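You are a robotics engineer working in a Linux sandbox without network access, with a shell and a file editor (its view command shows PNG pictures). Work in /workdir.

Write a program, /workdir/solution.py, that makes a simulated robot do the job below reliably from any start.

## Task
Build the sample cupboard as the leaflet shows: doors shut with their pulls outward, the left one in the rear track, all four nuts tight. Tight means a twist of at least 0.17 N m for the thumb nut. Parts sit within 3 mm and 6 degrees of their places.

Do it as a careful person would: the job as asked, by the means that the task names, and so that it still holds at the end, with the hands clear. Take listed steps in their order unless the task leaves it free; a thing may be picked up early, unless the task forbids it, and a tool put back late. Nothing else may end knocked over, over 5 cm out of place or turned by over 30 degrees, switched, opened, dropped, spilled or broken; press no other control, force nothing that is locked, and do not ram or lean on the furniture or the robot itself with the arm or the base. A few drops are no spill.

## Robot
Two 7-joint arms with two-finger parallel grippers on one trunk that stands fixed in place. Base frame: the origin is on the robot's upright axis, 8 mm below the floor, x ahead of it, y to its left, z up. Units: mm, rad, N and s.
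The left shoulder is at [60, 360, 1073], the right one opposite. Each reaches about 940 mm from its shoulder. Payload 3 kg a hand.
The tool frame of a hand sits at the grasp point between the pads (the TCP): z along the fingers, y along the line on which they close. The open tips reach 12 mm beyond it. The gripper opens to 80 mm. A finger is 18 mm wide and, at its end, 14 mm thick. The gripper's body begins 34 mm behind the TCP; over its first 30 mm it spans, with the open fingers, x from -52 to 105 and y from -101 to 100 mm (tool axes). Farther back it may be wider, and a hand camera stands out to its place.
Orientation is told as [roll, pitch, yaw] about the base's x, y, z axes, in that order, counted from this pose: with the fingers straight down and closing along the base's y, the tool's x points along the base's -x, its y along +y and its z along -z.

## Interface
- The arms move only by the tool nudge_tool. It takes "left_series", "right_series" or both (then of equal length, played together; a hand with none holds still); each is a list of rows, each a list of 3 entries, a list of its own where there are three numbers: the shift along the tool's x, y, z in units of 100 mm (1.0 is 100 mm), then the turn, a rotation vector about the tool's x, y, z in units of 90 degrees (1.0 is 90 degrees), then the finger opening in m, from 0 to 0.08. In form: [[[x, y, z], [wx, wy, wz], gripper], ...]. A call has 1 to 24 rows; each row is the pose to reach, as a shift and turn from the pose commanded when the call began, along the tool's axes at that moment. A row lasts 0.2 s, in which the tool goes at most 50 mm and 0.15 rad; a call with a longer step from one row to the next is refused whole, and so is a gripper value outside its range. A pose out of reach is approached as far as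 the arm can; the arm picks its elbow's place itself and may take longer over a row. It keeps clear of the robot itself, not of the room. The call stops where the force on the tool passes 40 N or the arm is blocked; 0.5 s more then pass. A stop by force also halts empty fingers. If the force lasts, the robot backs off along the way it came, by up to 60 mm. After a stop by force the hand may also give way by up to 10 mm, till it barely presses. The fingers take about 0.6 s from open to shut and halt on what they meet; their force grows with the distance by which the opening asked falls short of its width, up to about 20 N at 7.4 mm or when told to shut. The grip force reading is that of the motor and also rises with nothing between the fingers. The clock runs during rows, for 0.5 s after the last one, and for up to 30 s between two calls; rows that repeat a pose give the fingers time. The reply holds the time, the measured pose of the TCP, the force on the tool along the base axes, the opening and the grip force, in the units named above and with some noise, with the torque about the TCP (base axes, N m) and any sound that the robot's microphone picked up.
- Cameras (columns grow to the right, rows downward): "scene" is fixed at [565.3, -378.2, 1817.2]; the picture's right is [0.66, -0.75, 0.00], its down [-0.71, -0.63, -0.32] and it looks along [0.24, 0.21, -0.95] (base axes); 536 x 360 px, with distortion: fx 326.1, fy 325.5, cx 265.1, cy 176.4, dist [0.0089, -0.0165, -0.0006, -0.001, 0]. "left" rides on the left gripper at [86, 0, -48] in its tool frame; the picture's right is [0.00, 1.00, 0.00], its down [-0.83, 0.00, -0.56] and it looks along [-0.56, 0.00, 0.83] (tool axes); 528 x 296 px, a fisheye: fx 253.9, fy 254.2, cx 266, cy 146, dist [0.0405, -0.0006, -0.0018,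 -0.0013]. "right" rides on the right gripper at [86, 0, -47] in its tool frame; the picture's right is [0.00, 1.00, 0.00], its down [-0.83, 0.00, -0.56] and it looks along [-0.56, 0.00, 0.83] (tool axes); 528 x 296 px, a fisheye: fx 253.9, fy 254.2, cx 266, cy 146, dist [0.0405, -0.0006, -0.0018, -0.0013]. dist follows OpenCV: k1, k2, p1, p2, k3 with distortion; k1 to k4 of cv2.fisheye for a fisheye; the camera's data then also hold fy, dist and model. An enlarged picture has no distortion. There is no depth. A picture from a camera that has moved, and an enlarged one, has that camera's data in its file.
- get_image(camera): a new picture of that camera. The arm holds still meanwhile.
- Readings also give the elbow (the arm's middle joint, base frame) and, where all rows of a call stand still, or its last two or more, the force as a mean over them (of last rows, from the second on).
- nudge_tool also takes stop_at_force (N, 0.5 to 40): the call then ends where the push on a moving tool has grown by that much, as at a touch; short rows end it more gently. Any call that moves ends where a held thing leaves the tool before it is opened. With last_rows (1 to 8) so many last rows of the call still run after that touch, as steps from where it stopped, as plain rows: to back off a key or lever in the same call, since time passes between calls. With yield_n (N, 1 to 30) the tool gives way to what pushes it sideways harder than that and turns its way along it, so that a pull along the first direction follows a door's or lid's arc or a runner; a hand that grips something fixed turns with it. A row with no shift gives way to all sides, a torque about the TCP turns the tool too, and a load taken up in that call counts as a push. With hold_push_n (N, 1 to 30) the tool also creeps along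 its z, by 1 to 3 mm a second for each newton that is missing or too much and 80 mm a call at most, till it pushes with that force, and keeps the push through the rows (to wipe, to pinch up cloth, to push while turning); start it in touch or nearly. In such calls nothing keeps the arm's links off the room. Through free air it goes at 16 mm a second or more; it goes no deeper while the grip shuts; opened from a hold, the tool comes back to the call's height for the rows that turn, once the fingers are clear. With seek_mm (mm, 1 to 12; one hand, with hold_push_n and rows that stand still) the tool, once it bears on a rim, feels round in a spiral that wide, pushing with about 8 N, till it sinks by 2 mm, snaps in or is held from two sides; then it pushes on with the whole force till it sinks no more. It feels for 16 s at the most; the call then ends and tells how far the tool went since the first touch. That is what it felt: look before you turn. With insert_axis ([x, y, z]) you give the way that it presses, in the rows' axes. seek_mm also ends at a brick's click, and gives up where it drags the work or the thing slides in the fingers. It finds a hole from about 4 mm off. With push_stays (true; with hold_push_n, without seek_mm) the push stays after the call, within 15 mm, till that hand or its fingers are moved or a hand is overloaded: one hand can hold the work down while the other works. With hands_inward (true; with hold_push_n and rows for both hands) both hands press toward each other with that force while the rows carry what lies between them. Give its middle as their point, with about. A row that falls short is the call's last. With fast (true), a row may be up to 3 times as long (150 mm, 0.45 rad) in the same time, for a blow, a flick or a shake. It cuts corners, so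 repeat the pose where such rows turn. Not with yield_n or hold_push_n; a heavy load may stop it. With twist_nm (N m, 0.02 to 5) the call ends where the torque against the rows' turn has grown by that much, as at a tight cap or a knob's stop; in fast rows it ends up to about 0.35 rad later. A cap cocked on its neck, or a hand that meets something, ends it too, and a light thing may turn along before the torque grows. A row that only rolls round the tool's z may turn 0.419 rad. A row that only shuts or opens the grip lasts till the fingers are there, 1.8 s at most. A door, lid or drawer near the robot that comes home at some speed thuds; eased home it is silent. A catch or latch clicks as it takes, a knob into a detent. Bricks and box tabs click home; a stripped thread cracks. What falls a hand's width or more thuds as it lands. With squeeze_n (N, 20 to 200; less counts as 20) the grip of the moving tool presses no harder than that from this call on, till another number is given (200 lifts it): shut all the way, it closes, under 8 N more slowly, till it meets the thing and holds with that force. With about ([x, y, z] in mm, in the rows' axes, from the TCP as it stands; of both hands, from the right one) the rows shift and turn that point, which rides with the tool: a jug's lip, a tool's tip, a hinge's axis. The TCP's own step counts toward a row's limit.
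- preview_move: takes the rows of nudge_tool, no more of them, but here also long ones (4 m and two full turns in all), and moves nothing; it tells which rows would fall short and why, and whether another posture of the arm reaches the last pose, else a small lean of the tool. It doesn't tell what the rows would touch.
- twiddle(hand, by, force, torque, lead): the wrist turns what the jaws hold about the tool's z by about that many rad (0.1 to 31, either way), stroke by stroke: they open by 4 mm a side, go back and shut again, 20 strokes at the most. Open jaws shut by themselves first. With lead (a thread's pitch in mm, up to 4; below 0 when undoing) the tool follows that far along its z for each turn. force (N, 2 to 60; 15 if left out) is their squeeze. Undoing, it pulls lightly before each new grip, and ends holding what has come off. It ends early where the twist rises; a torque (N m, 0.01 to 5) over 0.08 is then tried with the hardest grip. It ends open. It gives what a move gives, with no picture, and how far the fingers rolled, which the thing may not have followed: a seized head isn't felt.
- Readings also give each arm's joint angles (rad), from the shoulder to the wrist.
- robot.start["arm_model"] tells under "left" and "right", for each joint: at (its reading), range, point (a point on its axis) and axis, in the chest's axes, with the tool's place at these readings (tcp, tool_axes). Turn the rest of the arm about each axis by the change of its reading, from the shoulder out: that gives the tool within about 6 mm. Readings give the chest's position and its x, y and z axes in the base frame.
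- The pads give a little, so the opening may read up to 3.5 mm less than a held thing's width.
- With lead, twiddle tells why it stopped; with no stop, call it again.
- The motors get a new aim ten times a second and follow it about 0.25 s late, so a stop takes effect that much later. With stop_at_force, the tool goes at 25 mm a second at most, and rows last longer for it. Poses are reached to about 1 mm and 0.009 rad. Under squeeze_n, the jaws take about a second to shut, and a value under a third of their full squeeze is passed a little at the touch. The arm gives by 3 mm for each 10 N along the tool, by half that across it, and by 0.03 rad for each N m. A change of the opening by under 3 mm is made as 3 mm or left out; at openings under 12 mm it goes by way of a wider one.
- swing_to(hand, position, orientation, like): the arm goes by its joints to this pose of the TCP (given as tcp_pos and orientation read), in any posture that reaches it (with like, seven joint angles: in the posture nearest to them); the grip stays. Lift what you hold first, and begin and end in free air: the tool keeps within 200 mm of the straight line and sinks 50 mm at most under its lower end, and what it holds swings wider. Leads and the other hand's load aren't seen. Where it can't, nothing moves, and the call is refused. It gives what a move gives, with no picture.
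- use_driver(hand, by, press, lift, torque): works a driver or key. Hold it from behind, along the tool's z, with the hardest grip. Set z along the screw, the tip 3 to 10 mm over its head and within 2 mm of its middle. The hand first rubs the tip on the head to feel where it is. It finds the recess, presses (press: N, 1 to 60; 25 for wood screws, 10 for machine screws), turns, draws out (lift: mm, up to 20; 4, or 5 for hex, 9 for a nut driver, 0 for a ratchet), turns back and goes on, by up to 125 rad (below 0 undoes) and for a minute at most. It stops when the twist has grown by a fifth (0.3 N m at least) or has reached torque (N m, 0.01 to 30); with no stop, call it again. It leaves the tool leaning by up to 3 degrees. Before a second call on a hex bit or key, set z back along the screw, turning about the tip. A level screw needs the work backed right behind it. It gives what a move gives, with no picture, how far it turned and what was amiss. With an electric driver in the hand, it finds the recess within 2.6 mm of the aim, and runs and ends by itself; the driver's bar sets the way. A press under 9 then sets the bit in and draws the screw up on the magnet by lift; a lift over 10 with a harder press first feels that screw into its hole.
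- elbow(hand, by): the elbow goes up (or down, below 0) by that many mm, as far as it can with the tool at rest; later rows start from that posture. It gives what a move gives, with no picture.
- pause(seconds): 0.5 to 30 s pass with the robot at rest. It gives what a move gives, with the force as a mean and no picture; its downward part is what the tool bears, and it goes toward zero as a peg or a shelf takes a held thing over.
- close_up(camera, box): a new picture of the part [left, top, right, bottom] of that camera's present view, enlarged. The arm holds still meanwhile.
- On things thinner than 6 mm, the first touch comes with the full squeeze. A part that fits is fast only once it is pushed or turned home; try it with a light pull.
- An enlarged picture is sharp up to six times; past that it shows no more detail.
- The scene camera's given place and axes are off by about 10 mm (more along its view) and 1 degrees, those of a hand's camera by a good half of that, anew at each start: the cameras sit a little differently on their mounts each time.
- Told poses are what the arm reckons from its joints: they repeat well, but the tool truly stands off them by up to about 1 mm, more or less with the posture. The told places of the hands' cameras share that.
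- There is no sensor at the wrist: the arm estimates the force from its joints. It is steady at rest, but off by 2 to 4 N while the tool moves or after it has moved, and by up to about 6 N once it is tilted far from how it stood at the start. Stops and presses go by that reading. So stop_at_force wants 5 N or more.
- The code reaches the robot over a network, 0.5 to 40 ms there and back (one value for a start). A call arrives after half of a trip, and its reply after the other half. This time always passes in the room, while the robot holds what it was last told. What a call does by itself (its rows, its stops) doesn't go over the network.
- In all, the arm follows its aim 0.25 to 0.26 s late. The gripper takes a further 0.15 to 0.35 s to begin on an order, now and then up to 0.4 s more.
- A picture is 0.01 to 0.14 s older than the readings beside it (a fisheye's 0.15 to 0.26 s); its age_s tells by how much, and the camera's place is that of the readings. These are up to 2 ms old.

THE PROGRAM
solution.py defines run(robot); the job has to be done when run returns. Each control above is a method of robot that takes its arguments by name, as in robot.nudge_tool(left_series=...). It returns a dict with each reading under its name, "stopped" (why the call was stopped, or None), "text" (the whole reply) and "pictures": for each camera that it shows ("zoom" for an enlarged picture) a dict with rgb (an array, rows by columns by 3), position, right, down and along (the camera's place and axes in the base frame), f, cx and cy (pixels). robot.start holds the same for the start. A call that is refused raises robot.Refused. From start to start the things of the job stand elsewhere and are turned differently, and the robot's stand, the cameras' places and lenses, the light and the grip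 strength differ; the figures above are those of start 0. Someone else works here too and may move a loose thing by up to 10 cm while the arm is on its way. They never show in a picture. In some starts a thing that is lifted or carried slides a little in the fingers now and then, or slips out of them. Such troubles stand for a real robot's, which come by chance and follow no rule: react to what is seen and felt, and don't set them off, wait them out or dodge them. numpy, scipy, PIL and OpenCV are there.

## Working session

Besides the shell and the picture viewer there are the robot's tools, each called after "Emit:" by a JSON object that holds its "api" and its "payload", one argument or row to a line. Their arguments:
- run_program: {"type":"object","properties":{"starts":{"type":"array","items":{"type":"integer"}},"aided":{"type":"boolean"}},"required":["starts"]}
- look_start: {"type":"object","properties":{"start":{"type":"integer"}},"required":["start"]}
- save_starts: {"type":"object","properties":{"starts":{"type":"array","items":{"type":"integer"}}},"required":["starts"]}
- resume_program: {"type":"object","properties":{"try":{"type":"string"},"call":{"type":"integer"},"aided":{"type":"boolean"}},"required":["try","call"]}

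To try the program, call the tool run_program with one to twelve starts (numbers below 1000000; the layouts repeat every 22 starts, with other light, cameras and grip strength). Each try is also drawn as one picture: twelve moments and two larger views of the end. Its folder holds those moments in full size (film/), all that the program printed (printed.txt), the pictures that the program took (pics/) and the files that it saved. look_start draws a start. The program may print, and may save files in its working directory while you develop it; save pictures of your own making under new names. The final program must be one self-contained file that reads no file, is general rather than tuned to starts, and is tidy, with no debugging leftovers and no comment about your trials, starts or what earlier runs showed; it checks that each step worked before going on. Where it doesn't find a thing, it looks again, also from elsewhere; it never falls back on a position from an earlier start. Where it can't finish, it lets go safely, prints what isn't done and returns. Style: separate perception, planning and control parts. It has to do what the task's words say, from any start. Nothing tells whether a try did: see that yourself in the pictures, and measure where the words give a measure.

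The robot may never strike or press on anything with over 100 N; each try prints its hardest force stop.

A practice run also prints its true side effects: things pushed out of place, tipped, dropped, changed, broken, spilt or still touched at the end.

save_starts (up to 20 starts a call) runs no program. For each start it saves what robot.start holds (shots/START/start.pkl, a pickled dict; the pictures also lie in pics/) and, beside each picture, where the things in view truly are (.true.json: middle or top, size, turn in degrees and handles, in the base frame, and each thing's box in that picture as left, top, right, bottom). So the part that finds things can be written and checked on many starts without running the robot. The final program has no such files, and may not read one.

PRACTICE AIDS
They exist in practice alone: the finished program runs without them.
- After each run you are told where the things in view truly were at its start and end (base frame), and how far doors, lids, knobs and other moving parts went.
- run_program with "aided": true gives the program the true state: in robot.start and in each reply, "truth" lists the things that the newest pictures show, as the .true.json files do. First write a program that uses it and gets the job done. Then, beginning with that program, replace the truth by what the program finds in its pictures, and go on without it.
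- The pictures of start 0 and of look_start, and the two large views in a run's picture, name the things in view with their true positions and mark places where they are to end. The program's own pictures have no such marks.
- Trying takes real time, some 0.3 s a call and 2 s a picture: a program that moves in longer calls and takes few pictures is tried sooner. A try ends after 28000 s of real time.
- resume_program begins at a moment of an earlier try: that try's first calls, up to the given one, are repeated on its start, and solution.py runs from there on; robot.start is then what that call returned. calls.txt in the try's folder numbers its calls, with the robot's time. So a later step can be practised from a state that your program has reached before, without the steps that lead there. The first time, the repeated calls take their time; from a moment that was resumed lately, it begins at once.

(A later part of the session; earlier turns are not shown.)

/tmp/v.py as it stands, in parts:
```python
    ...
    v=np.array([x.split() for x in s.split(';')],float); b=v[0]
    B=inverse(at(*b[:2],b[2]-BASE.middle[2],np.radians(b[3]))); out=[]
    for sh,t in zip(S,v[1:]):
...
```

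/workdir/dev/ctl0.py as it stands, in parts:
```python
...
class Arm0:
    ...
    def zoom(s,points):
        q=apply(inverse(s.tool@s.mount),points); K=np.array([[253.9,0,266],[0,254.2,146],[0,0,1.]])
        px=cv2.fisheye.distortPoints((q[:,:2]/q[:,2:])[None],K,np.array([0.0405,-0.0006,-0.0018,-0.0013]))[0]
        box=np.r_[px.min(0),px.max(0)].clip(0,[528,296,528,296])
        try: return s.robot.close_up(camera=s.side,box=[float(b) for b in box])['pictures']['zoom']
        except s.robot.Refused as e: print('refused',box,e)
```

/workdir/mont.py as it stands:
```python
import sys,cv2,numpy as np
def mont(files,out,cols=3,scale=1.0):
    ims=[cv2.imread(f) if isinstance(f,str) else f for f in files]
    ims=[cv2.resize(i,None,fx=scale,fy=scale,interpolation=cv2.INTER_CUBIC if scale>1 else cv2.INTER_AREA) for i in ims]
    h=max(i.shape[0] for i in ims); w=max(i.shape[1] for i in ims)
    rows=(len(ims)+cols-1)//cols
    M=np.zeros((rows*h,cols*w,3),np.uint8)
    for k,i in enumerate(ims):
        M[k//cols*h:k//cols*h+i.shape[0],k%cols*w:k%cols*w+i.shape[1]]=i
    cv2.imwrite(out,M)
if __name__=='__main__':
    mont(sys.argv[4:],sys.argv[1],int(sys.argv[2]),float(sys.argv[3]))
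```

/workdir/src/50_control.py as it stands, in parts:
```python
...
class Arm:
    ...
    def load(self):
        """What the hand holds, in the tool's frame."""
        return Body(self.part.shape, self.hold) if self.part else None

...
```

View /tmp/m.png

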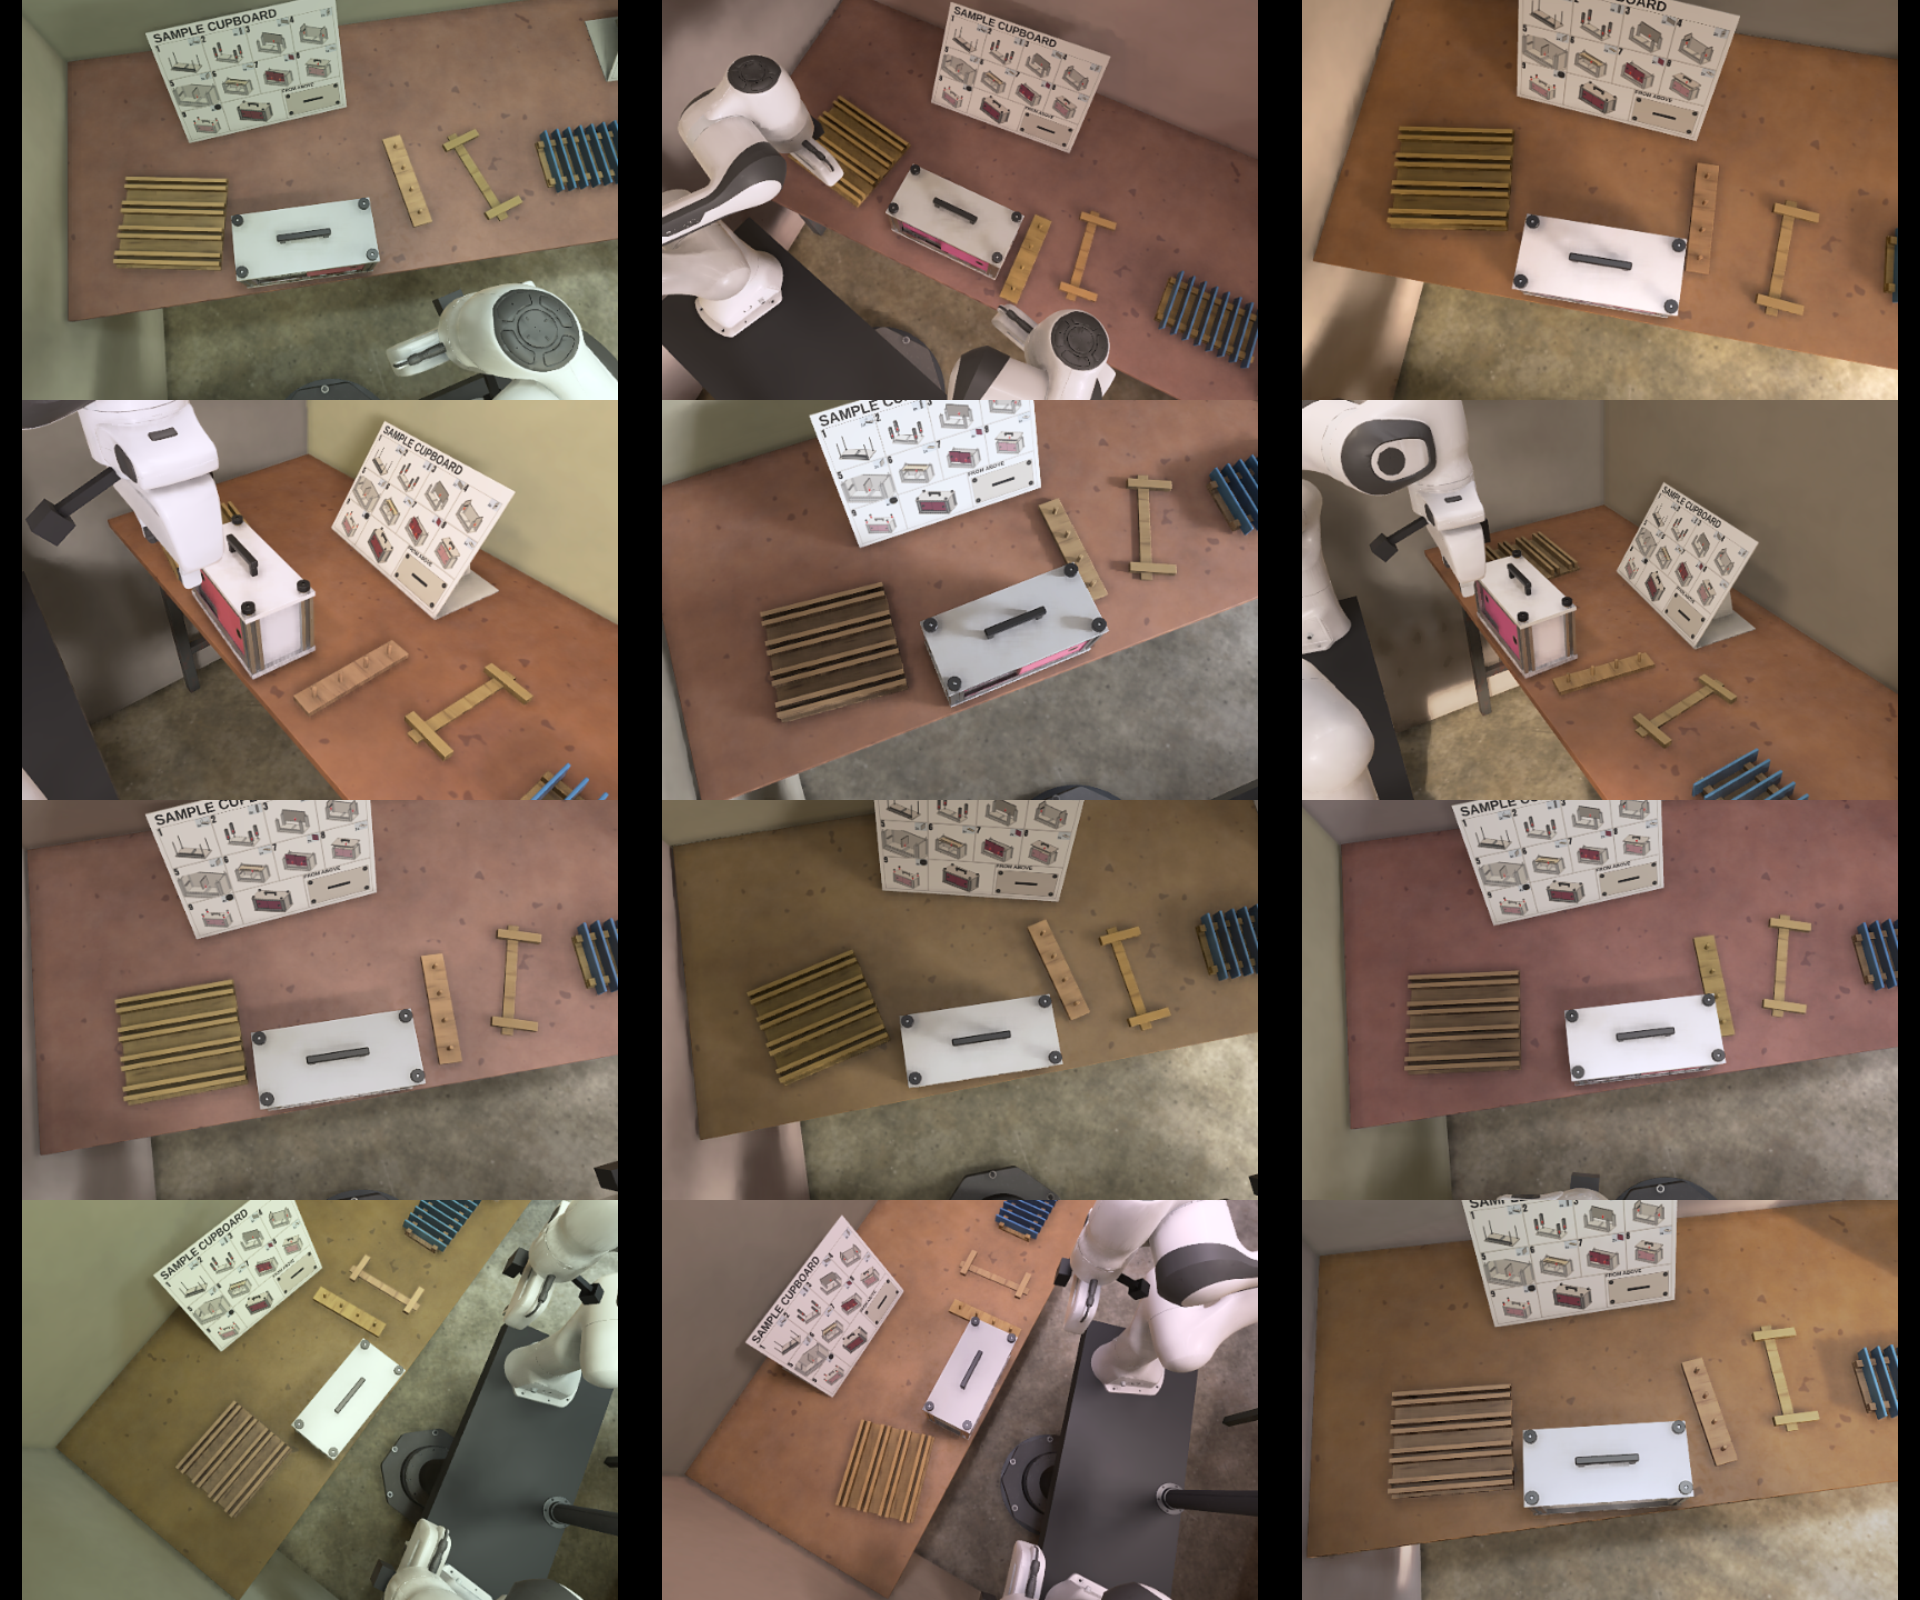

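```bash
cd /workdir && sed 's/BASE.middle\[2\]/84.5/' /tmp/v.py > /tmp/v2.py && python3 /tmp/v2.py | head -12; grep -n "def search" -A32 src/54_survey.py; cat $(ls runs/055_start267/pics/*zoom.json | sed -n 100p) | tr -d ' \n' | cut -c1-500; echo; python3 - <<'E'
import glob,json,re
for r in sorted(glob.glob('/workdir/runs/055*'))+['/workdir/runs/052_start245','/workdir/runs/053_start257','/workdir/runs/053_start249','/workdir/runs/053_start250','/workdir/runs/053_start246']:
    C=[l.split() for l in open(r+'/calls.txt')]
    fs=sorted(glob.glob(r+'/pics/*zoom.json'),key=lambda f:int(re.findall(r'(\d+)_zoom',f)[0]))
    J=[(int(re.findall(r'(\d+)_zoom',f)[0]),json.load(open(f))) for f in fs]
    print(r[-12:],len(J),'scene views after survey',[n for n,j in J if j.get('position',[0,0,0])[2]>1330 and n>90][:12])
E
```

```text
258 12 worst 1.6 mm (shelf), 1 deg; doors ['0.6', '0.8']
259 12 worst 1.9 mm (shelf), 1 deg; doors ['0.5', '0.9']
260 12 worst 2.7 mm (left side panel), 1 deg; doors ['2.1', '1.9']
261 12 worst 1.7 mm (right door), 3 deg; doors ['1.7', '0.7']
262 12 worst 1.6 mm (shelf), 1 deg; doors ['1.1', '1.0']
263 12 worst 1.9 mm (divider), 1 deg; doors ['1.5', '1.9']
286 12 worst 2.1 mm (divider), 2 deg; doors ['1.6', '1.5']
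265 12 worst 1.7 mm (left side panel), 1 deg; doors ['0.8', '1.1']
266 12 worst 1.3 mm (right side panel), 1 deg; doors ['0.5', '0.7']
267 12 worst 2.4 mm (shelf), 1 deg; doors ['1.6', '1.5']
268 12 worst 1.9 mm (divider), 1 deg; doors ['1.1', '0.7']
269 12 worst 2.9 mm (front right post), 2 deg; doors ['1.7', '1.6']
142:    def searching_looks(self, part):
143-        """Views round a part's last place, then of what those left out, then of the whole table."""
144-        spots = self.scene.spots_round(part.middle, SEARCHES[-1][-1])
145-        apart, unseen = np.linalg.norm((spots - part.middle)[:, :2], axis=1), np.ones(len(spots), bool)
146-        tiles = np.round((spots - part.middle) / 170) @ (1, 10, 100) * (part.shape is NUT)
147-        arms = sorted(self.link.arms, key=lambda arm: np.linalg.norm(arm.shoulder - part.middle))
148-        for (count, afresh, reach), arm in itertools.product(SEARCHES, arms):
149-            wanted = (apart < reach) & (unseen | afresh)
150-            self.mover.park(self.link.other(arm))
151-            for _ in self.visit(self.mover.space(arm), [spots[wanted]], count) if wanted.any() else ():
152-                shown = wanted & arm.camera.would_see(arm.tool, spots, self.scene.things)
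153-                regions = (spots[wanted & (tiles == tile)] for tile in np.unique(tiles[shown]))
154-                yield arm.look(*[np.vstack([region, region + part.shape.height * UP]) for region in regions])
155-                unseen &= ~shown
156-        for spot in OVERLOOKS:
157-            yield [view for views in self.look_round(spot) for view in views[:-1]]
158-
159:    def search(self, part):
160-        earlier = []
161-        for views in self.searching_looks(part):
162-            if views and find_again(self.scene, part, views, earlier[-5:]):
163-                return
164-            earlier += views
165-        raise Trouble(f"the {part.shape.name} is nowhere to be seen")
166-
167-    def sight(self, worker, seat, tools):
168-        """The other hand measures the held part against the cupboard, clear of the worker at these poses."""
169-        watcher, part, scene = self.link.other(worker), worker.part, self.scene
170-        rods = apply(scene.base.pose, [(x + 4 * s, y + 4 * s, ROD_TIP - down)
171-                                       for x, y in ROD_PLACES for s in SIGNS for down in (0, 8, 16)])
172-        apart = np.linalg.norm((rods - part.middle)[:, :2], axis=1)
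173-        rods = rods[apart < apart.min() + 40]
174-        space = self.mover.space(watcher, [None, *tools], ARM_GAP + 15)
175-        views, offsets = [], []
176-        for _ in self.visit(space, [probes_on(part), probes_on(scene.base), rods], 2):
177-            offsets.append(Offset(watcher.camera.offset.pose))
178-            views += watcher.look(scene.base.corners, np.vstack([part.corners, part.corners - 50 * UP]),
179-                                  offset=offsets[-1])
180-        len(offsets) < 2 and dbg("SHORT", "stations")  #DBG
181-        tool = worker.exact_tool()
182-        keep("sight", views=views, part=part, scene=scene, tool=tool, seat=seat, offsets=offsets)  #DBG
183-        measure_held(scene, part, tool, [scene.fitted[post] for post in seat.posts], views, offsets)
184-        dbg("  held", step_between(worker.hold, inverse(tool) @ part.pose) * K6)  #DBG
185-        worker.hold = inverse(tool) @ part.pose
186-        dbg("  facing", part.shape in TELLTALES and round(facing_evidence(part, views, scene.things)))  #DBG
187-        if part.shape in TELLTALES and facing_evidence(part, views, scene.things) < -5:
188-            worker.hold, worker.origin = worker.hold @ HALF_TURN, worker.origin @ HALF_TURN
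189-            raise Trouble(f"the {part.shape.name} is the wrong way round")
190-
191-    def inspecting_looks(self, worker, part):
{"position":[181.6,72.9,1174.3],"right":[-0.0782,0.9969,0.0009],"down":[0.6227,0.0481,0.781],"along":[0.7786,0.0617,-0.6246],"f":1011.7,"cx":-343.3,"cy":33.2,"age_s":0.223}

055_start258 210 scene views after survey []
055_start259 224 scene views after survey []
055_start260 210 scene views after survey []
055_start261 211 scene views after survey []
055_start262 217 scene views after survey []
055_start263 228 scene views after survey []
055_start265 216 scene views after survey []
055_start266 217 scene views after survey []
055_start267 240 scene views after survey []
055_start268 217 scene views after survey []
055_start269 227 scene views after survey []
055_start286 220 scene views after survey []
052_start245 229 scene views after survey []
053_start257 307 scene views after survey []
053_start249 227 scene views after survey []
053_start250 230 scene views after survey []
053_start246 215 scene views after survey []
```

```bash
cd /workdir && python3 - <<'E'
import glob,json,re
import numpy as np
for r in sorted(glob.glob('/workdir/runs/055*'))+['/workdir/runs/052_start245','/workdir/runs/053_start249']:
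    fs=sorted(glob.glob(r+'/pics/*zoom.json'),key=lambda f:int(re.findall(r'(\d+)_zoom',f)[0]))
    s=[];last=None
    for f in fs:
        j=json.load(open(f)); p=np.array(j['position']); n=int(re.findall(r'(\d+)_zoom',f)[0])
        if j['f']>2800: s.append(['.',n]); last=None
        elif last is not None and np.linalg.norm(p-last)<2: s[-1][0]+=1
        else: s.append([1,n]); last=p
    t=re.sub(r'\.+',' ',''.join(str(a) for a,_ in s)); print(r[-12:-9],r[-3:],t)
E
```

```text
055 258 77111112111112111131122112111221111112213111122111111221111122121112211111221111122131122122131112211111112211111221111111221111111122111111122111111111
055 259 77111121111121111411221231112212211122111111221331112213111221111122131112211111221111122131112212111112213111221211111221311111221311112212212111111
055 260 771111121111121111311221211112212111122111111221111112211111221211122111112213111221111122111112211111112213111221211111122131111122111111112213111111
055 261 7711111211111211114112213111122111111221111112213111122111112212111221111122111112211111221111122131111122111112211111112211111112212111112212212111111
055 262 7711111211111211114112212311122111111221311112213111122131112213111221211122111112211111221111122131111221111122111111122112111112211111112212211111111
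055 263 77111112111112111141122111111221131112213111122133111221111122121112213111221111122131112213111221311112213111221111111221451111122112111112214111111
055 265 771111121111121111411221231112213211122111211122111111112211111221311122121112212111221311122111112212111122111112212111112212111112212111112211111111
055 266 7711111211111211113112212311122132111221221112212211122111112212111221111122111112212111221211122131111122111112211111112211111122122121111122111111111
055 267 7711111211111211131111122125111221321112213221221112211231112213111221311122131112212111221111122131112211111112211111221511111221121111122131111112213111111
055 268 77111112111112116111311221231112212211122111111221231112211111221111122121112211111221111122111112211111122111112211111112215111112212111112212111111
055 269 77111112111121111411221311112212311122123111221221112211111221211122131112211111111221111122131112213111122131112215111112212111112211111112212211111111
055 286 7711111211111211112111221311112213311122132111221321112213111221311122121112211111221111122121112211111122131112211111112213111112213111112212111111
052 245 7711111211111211141122113111221321112211111122123111221311122111112212111221211122121112212111221211111221211122121111122121111191122121111112213111111
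053 249 7711111211111211113112212211122111111221111112211311122131112213111221111122111111112213112212211111221211221111221111122131111122131111122121111112213111111
```

Emit:
{"api": "run_program", "payload": {
  "starts": [270,271,272,273,274,275,276,277,278,279]
}}

```text
start 270: the program ran to its end; ended at 1886 s after 1269 calls; force stops 0; side effects: none; picture: runs/056_start270/film.png
truly, at the start (base frame, mm): cupboard base middle [607.0, 161.0, 834.0], turned -81.0 degrees; corner post middle [569.0, -92.0, 826.0], turned -90.0 degrees; corner post middle [629.0, -92.0, 826.0], turned -90.0 degrees; corner post middle [689.0, -92.0, 826.0], turned -90.0 degrees; corner post middle [749.0, -92.0, 826.0], turned -90.0 degrees; back panel middle [695.0, 475.0, 823.0], turned -86.0 degrees; side panel middle [571.0, 385.0, 823.0], turned -86.0 degrees; sliding door middle [566.0, 527.0, 821.0], turned -86.0 degrees; side panel middle [633.0, 390.0, 823.0], turned -86.0 degrees; sliding door middle [628.0, 532.0, 821.0], turned -86.0 degrees; divider panel middle [511.0, 431.0, 792.0], turned -86.0 degrees; lipped shelf middle [738.0, 156.0, 761.0], turned -82.0 degrees; cupboard top middle [729.0, -235.0, 782.0], turned -165.0 degrees; thumb nut middle [446.0, 233.0, 757.0], turned 169.0 degrees; thumb nut middle [466.0, 184.0, 757.0], turned -20.0 degrees; thumb nut middle [419.0, 168.0, 757.0], turned -85.0 degrees
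truly, at the end (base frame, mm): cupboard base middle [489.0, 126.0, 834.0], turned -81.0 degrees; corner post middle [565.0, 1.0, 830.0], turned -83.0 degrees; corner post middle [413.0, 251.0, 830.0], turned -171.0 degrees; corner post middle [522.0, 268.0, 830.0], turned 8.0 degrees; corner post middle [456.0, -17.0, 830.0], turned -81.0 degrees; back panel middle [544.0, 134.0, 830.0], turned -81.0 degrees; side panel middle [510.0, -1.0, 830.0], turned -171.0 degrees; sliding door middle [438.0, 59.0, 830.0], turned 99.0 degrees; side panel middle [469.0, 253.0, 830.0], turned 9.0 degrees; sliding door middle [432.0, 174.0, 830.0], turned -81.0 degrees; divider panel middle [489.0, 126.0, 799.0], turned -171.0 degrees; lipped shelf middle [490.0, 126.0, 846.0], turned -81.0 degrees; cupboard top middle [490.0, 125.0, 914.0], turned -81.0 degrees; thumb nut middle [522.0, 267.0, 913.0], turned 153.0 degrees; thumb nut middle [565.0, 1.0, 913.0], turned -79.0 degrees; thumb nut middle [414.0, 250.0, 913.0], turned -106.0 degrees
The cupboard is built.

start 271: the program ran to its end; ended at 1994 s after 1295 calls; force stops 1, the hardest at 40 N; side effects: none; picture: runs/056_start271/film.png
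truly, at the start (base frame, mm): cupboard base middle [627.0, 83.0, 827.0], turned -77.0 degrees; corner post middle [585.0, -166.0, 819.0], turned -71.0 degrees; corner post middle [642.0, -146.0, 819.0], turned -71.0 degrees; corner post middle [699.0, -126.0, 819.0], turned -71.0 degrees; corner post middle [755.0, -107.0, 819.0], turned -71.0 degrees; back panel middle [592.0, 455.0, 816.0], turned -62.0 degrees; side panel middle [515.0, 323.0, 816.0], turned -62.0 degrees; sliding door middle [453.0, 451.0, 814.0], turned -62.0 degrees; side panel middle [570.0, 352.0, 816.0], turned -62.0 degrees; sliding door middle [508.0, 480.0, 814.0], turned -62.0 degrees; divider panel middle [442.0, 340.0, 785.0], turned -62.0 degrees; lipped shelf middle [753.0, 129.0, 754.0], turned -80.0 degrees; cupboard top middle [711.0, -289.0, 775.0], turned -173.0 degrees; thumb nut middle [485.0, 212.0, 750.0], turned 128.0 degrees; thumb nut middle [477.0, 150.0, 750.0], turned -124.0 degrees; thumb nut middle [496.0, 92.0, 750.0], turned 72.0 degrees
truly, at the end (base frame, mm): cupboard base middle [525.0, 59.0, 827.0], turned -77.0 degrees; corner post middle [547.0, 202.0, 823.0], turned 13.0 degrees; corner post middle [502.0, -86.0, 823.0], turned -77.0 degrees; corner post middle [441.0, 177.0, 823.0], turned 12.0 degrees; corner post middle [609.0, -60.0, 823.0], turned -76.0 degrees; back panel middle [578.0, 71.0, 823.0], turned -77.0 degrees; side panel middle [555.0, -67.0, 823.0], turned -166.0 degrees; sliding door middle [479.0, -12.0, 823.0], turned 103.0 degrees; side panel middle [496.0, 184.0, 823.0], turned 13.0 degrees; sliding door middle [464.0, 102.0, 823.0], turned -77.0 degrees; divider panel middle [524.0, 58.0, 792.0], turned -167.0 degrees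; lipped shelf middle [526.0, 59.0, 839.0], turned -77.0 degrees; cupboard top middle [526.0, 59.0, 907.0], turned -77.0 degrees; thumb nut middle [441.0, 177.0, 906.0], turned -46.0 degrees; thumb nut middle [503.0, -85.0, 906.0], turned -39.0 degrees; thumb nut middle [548.0, 203.0, 906.0], turned -164.0 degrees
The cupboard is built.

start 272: the program ran to its end; ended at 1897 s after 1244 calls; force stops 0; side effects: none; picture: runs/056_start272/film.png
truly, at the start (base frame, mm): cupboard base middle [725.0, 74.0, 817.0], turned -86.0 degrees; corner post middle [653.0, -151.0, 809.0], turned -85.0 degrees; corner post middle [713.0, -146.0, 809.0], turned -85.0 degrees; corner post middle [772.0, -141.0, 809.0], turned -85.0 degrees; corner post middle [832.0, -135.0, 809.0], turned -85.0 degrees; back panel middle [860.0, 422.0, 806.0], turned -95.0 degrees; side panel middle [724.0, 353.0, 806.0], turned -95.0 degrees; sliding door middle [742.0, 494.0, 804.0], turned -95.0 degrees; side panel middle [786.0, 348.0, 806.0], turned -95.0 degrees; sliding door middle [804.0, 489.0, 804.0], turned -95.0 degrees; divider panel middle [672.0, 408.0, 775.0], turned -95.0 degrees; lipped shelf middle [857.0, 120.0, 744.0], turned -86.0 degrees; cupboard top middle [759.0, -263.0, 765.0], turned -177.0 degrees; thumb nut middle [596.0, 240.0, 740.0], turned -115.0 degrees; thumb nut middle [611.0, 133.0, 740.0], turned -79.0 degrees; thumb nut middle [556.0, 61.0, 740.0], turned 10.0 degrees
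truly, at the end (base frame, mm): cupboard base middle [606.0, 66.0, 817.0], turned -85.0 degrees; corner post middle [649.0, 205.0, 813.0], turned 6.0 degrees; corner post middle [672.0, -63.0, 813.0], turned -85.0 degrees; corner post middle [540.0, 196.0, 813.0], turned 4.0 degrees; corner post middle [563.0, -73.0, 813.0], turned -175.0 degrees; back panel middle [661.0, 71.0, 813.0], turned -85.0 degrees; side panel middle [617.0, -62.0, 813.0], turned -175.0 degrees; sliding door middle [552.0, 119.0, 813.0], turned -85.0 degrees; side panel middle [595.0, 194.0, 813.0], turned 5.0 degrees; sliding door middle [550.0, 4.0, 813.0], turned 95.0 degrees; divider panel middle [606.0, 66.0, 782.0], turned -175.0 degrees; lipped shelf middle [606.0, 66.0, 829.0], turned -85.0 degrees; cupboard top middle [606.0, 67.0, 897.0], turned -85.0 degrees; thumb nut middle [649.0, 206.0, 896.0], turned -164.0 degrees; thumb nut middle [672.0, -63.0, 896.0], turned 172.0 degrees; thumb nut middle [562.0, -73.0, 896.0], turned -5.0 degrees
The cupboard is built.

start 273: the program ran to its end; ended at 2165 s after 1348 calls; force stops 0; side effects: none; picture: runs/056_start273/film.png
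truly, at the start (base frame, mm): cupboard base middle [740.0, -52.0, 815.0], turned -99.0 degrees; corner post middle [625.0, -262.0, 808.0], turned -97.0 degrees; corner post middle [684.0, -269.0, 808.0], turned -97.0 degrees; corner post middle [744.0, -277.0, 808.0], turned -97.0 degrees; corner post middle [803.0, -285.0, 808.0], turned -97.0 degrees; back panel middle [901.0, 294.0, 804.0], turned -86.0 degrees; side panel middle [777.0, 205.0, 804.0], turned -86.0 degrees; sliding door middle [773.0, 347.0, 803.0], turned -86.0 degrees; side panel middle [839.0, 210.0, 804.0], turned -86.0 degrees; sliding door middle [835.0, 352.0, 803.0], turned -86.0 degrees; divider panel middle [718.0, 251.0, 774.0], turned -86.0 degrees; lipped shelf middle [903.0, -89.0, 743.0], turned -95.0 degrees; cupboard top middle [731.0, -468.0, 764.0], turned -178.0 degrees; thumb nut middle [586.0, 51.0, 739.0], turned -34.0 degrees; thumb nut middle [604.0, -7.0, 739.0], turned 101.0 degrees; thumb nut middle [612.0, -102.0, 739.0], turned -83.0 degrees
truly, at the end (base frame, mm): cupboard base middle [644.0, -44.0, 815.0], turned -96.0 degrees; corner post middle [576.0, -173.0, 812.0], turned -6.0 degrees; corner post middle [685.0, -183.0, 812.0], turned -95.0 degrees; corner post middle [711.0, 85.0, 812.0], turned 87.0 degrees; corner post middle [602.0, 96.0, 812.0], turned -96.0 degrees; back panel middle [699.0, -49.0, 811.0], turned -96.0 degrees; side panel middle [631.0, -172.0, 811.0], turned 174.0 degrees; sliding door middle [600.0, 18.0, 812.0], turned -95.0 degrees; side panel middle [655.0, 84.0, 811.0], turned -6.0 degrees; sliding door middle [577.0, -95.0, 812.0], turned 84.0 degrees; divider panel middle [643.0, -44.0, 781.0], turned 175.0 degrees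; lipped shelf middle [643.0, -43.0, 827.0], turned -95.0 degrees; cupboard top middle [644.0, -44.0, 896.0], turned -96.0 degrees; thumb nut middle [711.0, 85.0, 895.0], turned -20.0 degrees; thumb nut middle [602.0, 96.0, 895.0], turned -104.0 degrees; thumb nut middle [685.0, -183.0, 895.0], turned -17.0 degrees
The cupboard is built.

start 274: the program ran to its end; ended at 1902 s after 1275 calls; force stops 0; side effects: none; picture: runs/056_start274/film.png
truly, at the start (base frame, mm): cupboard base middle [660.0, 159.0, 833.0], turned -81.0 degrees; corner post middle [681.0, -71.0, 826.0], turned -76.0 degrees; corner post middle [739.0, -56.0, 826.0], turned -76.0 degrees; corner post middle [797.0, -42.0, 826.0], turned -76.0 degrees; corner post middle [855.0, -27.0, 826.0], turned -76.0 degrees; back panel middle [735.0, 506.0, 822.0], turned -74.0 degrees; side panel middle [632.0, 392.0, 822.0], turned -74.0 degrees; sliding door middle [598.0, 530.0, 821.0], turned -74.0 degrees; side panel middle [692.0, 410.0, 822.0], turned -74.0 degrees; sliding door middle [658.0, 548.0, 821.0], turned -74.0 degrees; divider panel middle [565.0, 424.0, 792.0], turned -74.0 degrees; lipped shelf middle [802.0, 153.0, 761.0], turned -76.0 degrees; cupboard top middle [760.0, -257.0, 782.0], turned -161.0 degrees; thumb nut middle [465.0, 333.0, 757.0], turned -164.0 degrees; thumb nut middle [523.0, 104.0, 757.0], turned 81.0 degrees; thumb nut middle [564.0, 50.0, 757.0], turned -92.0 degrees
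truly, at the end (base frame, mm): cupboard base middle [549.0, 118.0, 833.0], turned -77.0 degrees; corner post middle [464.0, 237.0, 830.0], turned 12.0 degrees; corner post middle [572.0, 262.0, 830.0], turned 14.0 degrees; corner post middle [633.0, 0.0, 830.0], turned 14.0 degrees; corner post middle [526.0, -26.0, 830.0], turned 12.0 degrees; back panel middle [603.0, 132.0, 829.0], turned -77.0 degrees; side panel middle [578.0, -7.0, 829.0], turned -167.0 degrees; sliding door middle [488.0, 163.0, 830.0], turned -77.0 degrees; side panel middle [520.0, 244.0, 829.0], turned 13.0 degrees; sliding door middle [503.0, 50.0, 830.0], turned 103.0 degrees; divider panel middle [548.0, 118.0, 799.0], turned -167.0 degrees; lipped shelf middle [549.0, 118.0, 845.0], turned -77.0 degrees; cupboard top middle [549.0, 119.0, 914.0], turned -77.0 degrees; thumb nut middle [571.0, 262.0, 913.0], turned -21.0 degrees; thumb nut middle [526.0, -26.0, 913.0], turned 74.0 degrees; thumb nut middle [633.0, 0.0, 913.0], turned -2.0 degrees
The cupboard is built.

start 275: the program ran to its end; ended at 1968 s after 1281 calls; force stops 0; side effects: none; picture: runs/056_start275/film.png
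truly, at the start (base frame, mm): cupboard base middle [655.0, 217.0, 831.0], turned -76.0 degrees; corner post middle [651.0, 6.0, 823.0], turned -77.0 degrees; corner post middle [710.0, 20.0, 823.0], turned -77.0 degrees; corner post middle [768.0, 33.0, 823.0], turned -77.0 degrees; corner post middle [827.0, 46.0, 823.0], turned -77.0 degrees; back panel middle [685.0, 636.0, 820.0], turned -69.0 degrees; side panel middle [592.0, 515.0, 820.0], turned -69.0 degrees; sliding door middle [547.0, 649.0, 818.0], turned -69.0 degrees; side panel middle [650.0, 537.0, 820.0], turned -69.0 degrees; sliding door middle [604.0, 672.0, 818.0], turned -69.0 degrees; divider panel middle [522.0, 541.0, 789.0], turned -69.0 degrees; lipped shelf middle [849.0, 270.0, 758.0], turned -73.0 degrees; cupboard top middle [838.0, -119.0, 779.0], turned -157.0 degrees; thumb nut middle [588.0, 426.0, 754.0], turned -103.0 degrees; thumb nut middle [497.0, 281.0, 754.0], turned -37.0 degrees; thumb nut middle [539.0, 145.0, 754.0], turned 23.0 degrees
truly, at the end (base frame, mm): cupboard base middle [565.0, 210.0, 831.0], turned -72.0 degrees; corner post middle [659.0, 99.0, 827.0], turned -72.0 degrees; corner post middle [471.0, 322.0, 827.0], turned -162.0 degrees; corner post middle [576.0, 356.0, 827.0], turned 20.0 degrees; corner post middle [555.0, 65.0, 827.0], turned 18.0 degrees; back panel middle [619.0, 227.0, 827.0], turned -72.0 degrees; side panel middle [606.0, 88.0, 827.0], turned -162.0 degrees; sliding door middle [501.0, 250.0, 827.0], turned -72.0 degrees; side panel middle [526.0, 333.0, 827.0], turned 18.0 degrees; sliding door middle [525.0, 137.0, 827.0], turned 108.0 degrees; divider panel middle [566.0, 210.0, 796.0], turned -162.0 degrees; lipped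 shelf middle [567.0, 210.0, 843.0], turned -72.0 degrees; cupboard top middle [566.0, 211.0, 911.0], turned -72.0 degrees; thumb nut middle [659.0, 99.0, 910.0], turned -6.0 degrees; thumb nut middle [554.0, 65.0, 910.0], turned -168.0 degrees; thumb nut middle [576.0, 356.0, 910.0], turned 25.0 degrees
The cupboard is built.

start 276: the program ran to its end; ended at 2001 s after 1346 calls; force stops 0; side effects: none; picture: runs/056_start276/film.png
truly, at the start (base frame, mm): cupboard base middle [721.0, -90.0, 815.0], turned -100.0 degrees; corner post middle [598.0, -340.0, 807.0], turned -88.0 degrees; corner post middle [658.0, -337.0, 807.0], turned -88.0 degrees; corner post middle [718.0, -335.0, 807.0], turned -88.0 degrees; corner post middle [778.0, -332.0, 807.0], turned -88.0 degrees; back panel middle [848.0, 212.0, 804.0], turned -106.0 degrees; side panel middle [701.0, 172.0, 804.0], turned -106.0 degrees; sliding door middle [747.0, 306.0, 802.0], turned -106.0 degrees; side panel middle [761.0, 154.0, 804.0], turned -106.0 degrees; sliding door middle [806.0, 289.0, 802.0], turned -106.0 degrees; divider panel middle [661.0, 236.0, 773.0], turned -106.0 degrees; lipped shelf middle [864.0, -71.0, 742.0], turned -102.0 degrees; cupboard top middle [663.0, -515.0, 763.0], turned 162.0 degrees; thumb nut middle [625.0, 34.0, 738.0], turned -117.0 degrees; thumb nut middle [591.0, -27.0, 738.0], turned 56.0 degrees; thumb nut middle [606.0, -84.0, 738.0], turned 177.0 degrees
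truly, at the end (base frame, mm): cupboard base middle [612.0, -63.0, 815.0], turned -104.0 degrees; corner post middle [632.0, -207.0, 811.0], turned -13.0 degrees; corner post middle [591.0, 82.0, 811.0], turned -14.0 degrees; corner post middle [525.0, -181.0, 811.0], turned -104.0 degrees; corner post middle [698.0, 55.0, 811.0], turned 76.0 degrees; back panel middle [665.0, -75.0, 811.0], turned -104.0 degrees; side panel middle [643.0, 63.0, 811.0], turned -14.0 degrees; sliding door middle [578.0, 5.0, 811.0], turned -104.0 degrees; side panel middle [580.0, -188.0, 811.0], turned 166.0 degrees; sliding door middle [539.0, -104.0, 811.0], turned 76.0 degrees; divider panel middle [611.0, -62.0, 780.0], turned 166.0 degrees; lipped shelf middle [611.0, -63.0, 827.0], turned -104.0 degrees; cupboard top middle [612.0, -62.0, 895.0], turned -104.0 degrees; thumb nut middle [591.0, 82.0, 894.0], turned -56.0 degrees; thumb nut middle [698.0, 55.0, 894.0], turned -157.0 degrees; thumb nut middle [633.0, -207.0, 894.0], turned -138.0 degrees
Stopped, as no arm can bring the front right nut to its place. Not done: front right nut.

start 277: the program ran to its end; ended at 1994 s after 1301 calls; force stops 0; side effects: none; picture: runs/056_start277/film.png
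truly, at the start (base frame, mm): cupboard base middle [620.0, -87.0, 820.0], turned -88.0 degrees; corner post middle [534.0, -288.0, 812.0], turned -86.0 degrees; corner post middle [594.0, -283.0, 812.0], turned -86.0 degrees; corner post middle [654.0, -279.0, 812.0], turned -86.0 degrees; corner post middle [714.0, -274.0, 812.0], turned -86.0 degrees; back panel middle [706.0, 224.0, 809.0], turned -95.0 degrees; side panel middle [570.0, 155.0, 809.0], turned -95.0 degrees; sliding door middle [588.0, 296.0, 807.0], turned -95.0 degrees; side panel middle [632.0, 150.0, 809.0], turned -95.0 degrees; sliding door middle [649.0, 291.0, 807.0], turned -95.0 degrees; divider panel middle [518.0, 209.0, 778.0], turned -95.0 degrees; lipped shelf middle [747.0, -70.0, 747.0], turned -88.0 degrees; cupboard top middle [646.0, -479.0, 768.0], turned 165.0 degrees; thumb nut middle [464.0, -8.0, 743.0], turned 180.0 degrees; thumb nut middle [472.0, -56.0, 743.0], turned -6.0 degrees; thumb nut middle [462.0, -109.0, 743.0], turned 26.0 degrees
truly, at the end (base frame, mm): cupboard base middle [503.0, -92.0, 820.0], turned -83.0 degrees; corner post middle [574.0, -220.0, 816.0], turned 8.0 degrees; corner post middle [433.0, 35.0, 816.0], turned -84.0 degrees; corner post middle [465.0, -233.0, 816.0], turned 7.0 degrees; corner post middle [542.0, 48.0, 816.0], turned -83.0 degrees; back panel middle [558.0, -86.0, 816.0], turned -83.0 degrees; side panel middle [489.0, 36.0, 816.0], turned 7.0 degrees; sliding door middle [450.0, -157.0, 816.0], turned 97.0 degrees; side panel middle [518.0, -221.0, 816.0], turned -173.0 degrees; sliding door middle [448.0, -42.0, 816.0], turned -83.0 degrees; divider panel middle [502.0, -93.0, 785.0], turned -173.0 degrees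; lipped shelf middle [503.0, -91.0, 832.0], turned -83.0 degrees; cupboard top middle [504.0, -92.0, 900.0], turned -83.0 degrees; thumb nut middle [542.0, 48.0, 899.0], turned 77.0 degrees; thumb nut middle [433.0, 35.0, 899.0], turned -156.0 degrees; thumb nut middle [465.0, -233.0, 899.0], turned 98.0 degrees
The cupboard is built.

start 278: the program ran to its end; ended at 2082 s after 1352 calls; force stops 0; side effects: none; picture: runs/056_start278/film.png
truly, at the start (base frame, mm): cupboard base middle [525.0, 20.0, 817.0], turned -82.0 degrees; corner post middle [464.0, -191.0, 809.0], turned -89.0 degrees; corner post middle [524.0, -190.0, 809.0], turned -89.0 degrees; corner post middle [584.0, -188.0, 809.0], turned -89.0 degrees; corner post middle [644.0, -187.0, 809.0], turned -89.0 degrees; back panel middle [577.0, 361.0, 806.0], turned -89.0 degrees; side panel middle [448.0, 279.0, 806.0], turned -89.0 degrees; sliding door middle [452.0, 421.0, 804.0], turned -89.0 degrees; side panel middle [510.0, 280.0, 806.0], turned -89.0 degrees; sliding door middle [514.0, 422.0, 804.0], turned -89.0 degrees; divider panel middle [392.0, 328.0, 775.0], turned -89.0 degrees; lipped shelf middle [669.0, 22.0, 744.0], turned -79.0 degrees; cupboard top middle [716.0, -347.0, 765.0], turned -151.0 degrees; thumb nut middle [372.0, 52.0, 740.0], turned 132.0 degrees; thumb nut middle [386.0, -23.0, 740.0], turned 88.0 degrees; thumb nut middle [386.0, -77.0, 740.0], turned -102.0 degrees
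truly, at the end (base frame, mm): cupboard base middle [426.0, 26.0, 817.0], turned -81.0 degrees; corner post middle [393.0, -116.0, 813.0], turned -81.0 degrees; corner post middle [502.0, -98.0, 813.0], turned -80.0 degrees; corner post middle [350.0, 151.0, 813.0], turned 9.0 degrees; corner post middle [459.0, 168.0, 813.0], turned 10.0 degrees; back panel middle [480.0, 35.0, 813.0], turned -81.0 degrees; side panel middle [406.0, 153.0, 813.0], turned 9.0 degrees; sliding door middle [375.0, -40.0, 813.0], turned 99.0 degrees; side panel middle [447.0, -101.0, 813.0], turned -171.0 degrees; sliding door middle [369.0, 75.0, 813.0], turned -81.0 degrees; divider panel middle [426.0, 26.0, 782.0], turned -171.0 degrees; lipped shelf middle [427.0, 26.0, 829.0], turned -81.0 degrees; cupboard top middle [426.0, 26.0, 897.0], turned -81.0 degrees; thumb nut middle [351.0, 151.0, 896.0], turned 33.0 degrees; thumb nut middle [502.0, -98.0, 896.0], turned 39.0 degrees; thumb nut middle [393.0, -116.0, 896.0], turned -141.0 degrees
The cupboard is built.

start 279: the program ran to its end; ended at 2041 s after 1385 calls; force stops 0; side effects: none; picture: runs/056_start279/film.png
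truly, at the start (base frame, mm): cupboard base middle [635.0, -122.0, 819.0], turned -96.0 degrees; corner post middle [468.0, -351.0, 811.0], turned -102.0 degrees; corner post middle [527.0, -364.0, 811.0], turned -102.0 degrees; corner post middle [586.0, -376.0, 811.0], turned -102.0 degrees; corner post middle [645.0, -388.0, 811.0], turned -102.0 degrees; back panel middle [747.0, 180.0, 808.0], turned -118.0 degrees; side panel middle [595.0, 171.0, 808.0], turned -118.0 degrees; sliding door middle [667.0, 293.0, 806.0], turned -118.0 degrees; side panel middle [650.0, 142.0, 808.0], turned -118.0 degrees; sliding door middle [722.0, 264.0, 806.0], turned -118.0 degrees; divider panel middle [569.0, 241.0, 777.0], turned -118.0 degrees; lipped shelf middle [762.0, -146.0, 746.0], turned -96.0 degrees; cupboard top middle [596.0, -509.0, 767.0], turned 174.0 degrees; thumb nut middle [531.0, -13.0, 742.0], turned -62.0 degrees; thumb nut middle [470.0, -117.0, 742.0], turned 158.0 degrees; thumb nut middle [441.0, -184.0, 742.0], turned -65.0 degrees
truly, at the end (base frame, mm): cupboard base middle [515.0, -63.0, 819.0], turned -96.0 degrees; corner post middle [556.0, -203.0, 815.0], turned -6.0 degrees; corner post middle [583.0, 66.0, 815.0], turned -7.0 degrees; corner post middle [473.0, 77.0, 815.0], turned -6.0 degrees; corner post middle [446.0, -192.0, 815.0], turned -6.0 degrees; back panel middle [569.0, -68.0, 815.0], turned -96.0 degrees; side panel middle [527.0, 66.0, 815.0], turned -6.0 degrees; sliding door middle [448.0, -114.0, 815.0], turned 84.0 degrees; side panel middle [502.0, -191.0, 815.0], turned 174.0 degrees; sliding door middle [472.0, 0.0, 815.0], turned -96.0 degrees; divider panel middle [514.0, -63.0, 784.0], turned 174.0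 degrees; lipped shelf middle [514.0, -63.0, 831.0], turned -96.0 degrees; cupboard top middle [515.0, -63.0, 899.0], turned -96.0 degrees; thumb nut middle [474.0, 77.0, 898.0], turned 103.0 degrees; thumb nut middle [556.0, -203.0, 898.0], turned -41.0 degrees; thumb nut middle [583.0, 65.0, 898.0], turned 1.0 degrees
The cupboard is built.
```

```bash
cd /workdir; F=$(python3 - <<'E'
import glob,json,re
r='/workdir/runs/056_start276'
fs=sorted(glob.glob(r+'/pics/*zoom.json'),key=lambda f:int(re.findall(r'(\d+)_zoom',f)[0]))
print(' '.join([f[:-4]+'png' for f in fs if json.load(open(f))['f']<2800][-11:]))
E
); echo $F | tr ' ' '\n' | sed 's/.*\///' | tr '\n' ' '; python3 mont.py /tmp/m.png 4 0.6 $F $(ls runs/056_start276/film/*.png | sort -V | tail -1); grep -v -E " (nudge_tool|close_up|pause|preview_move|swing_to)$" runs/056_start271/calls.txt | head; tail -12 runs/056_start276/calls.txt | tr '\n' ';'
```

```text
1270_zoom.png 1271_zoom.png 1275_zoom.png 1276_zoom.png 1277_zoom.png 1281_zoom.png 1284_zoom.png 1290_zoom.png 1291_zoom.png 1373_zoom.png 1374_zoom.png 1335 1972.5 s nudge_tool;1336 1973.2 s nudge_tool;1337 1982.7 s nudge_tool;1338 1983.4 s nudge_tool;1339 1984.5 s nudge_tool;1340 1985.3 s nudge_tool;1341 1994.8 s nudge_tool;1342 1995.5 s nudge_tool;1343 1996.7 s nudge_tool;1344 1997.4 s nudge_tool;1345 1997.4 s preview_move;1346 2001.2 s nudge_tool;
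```

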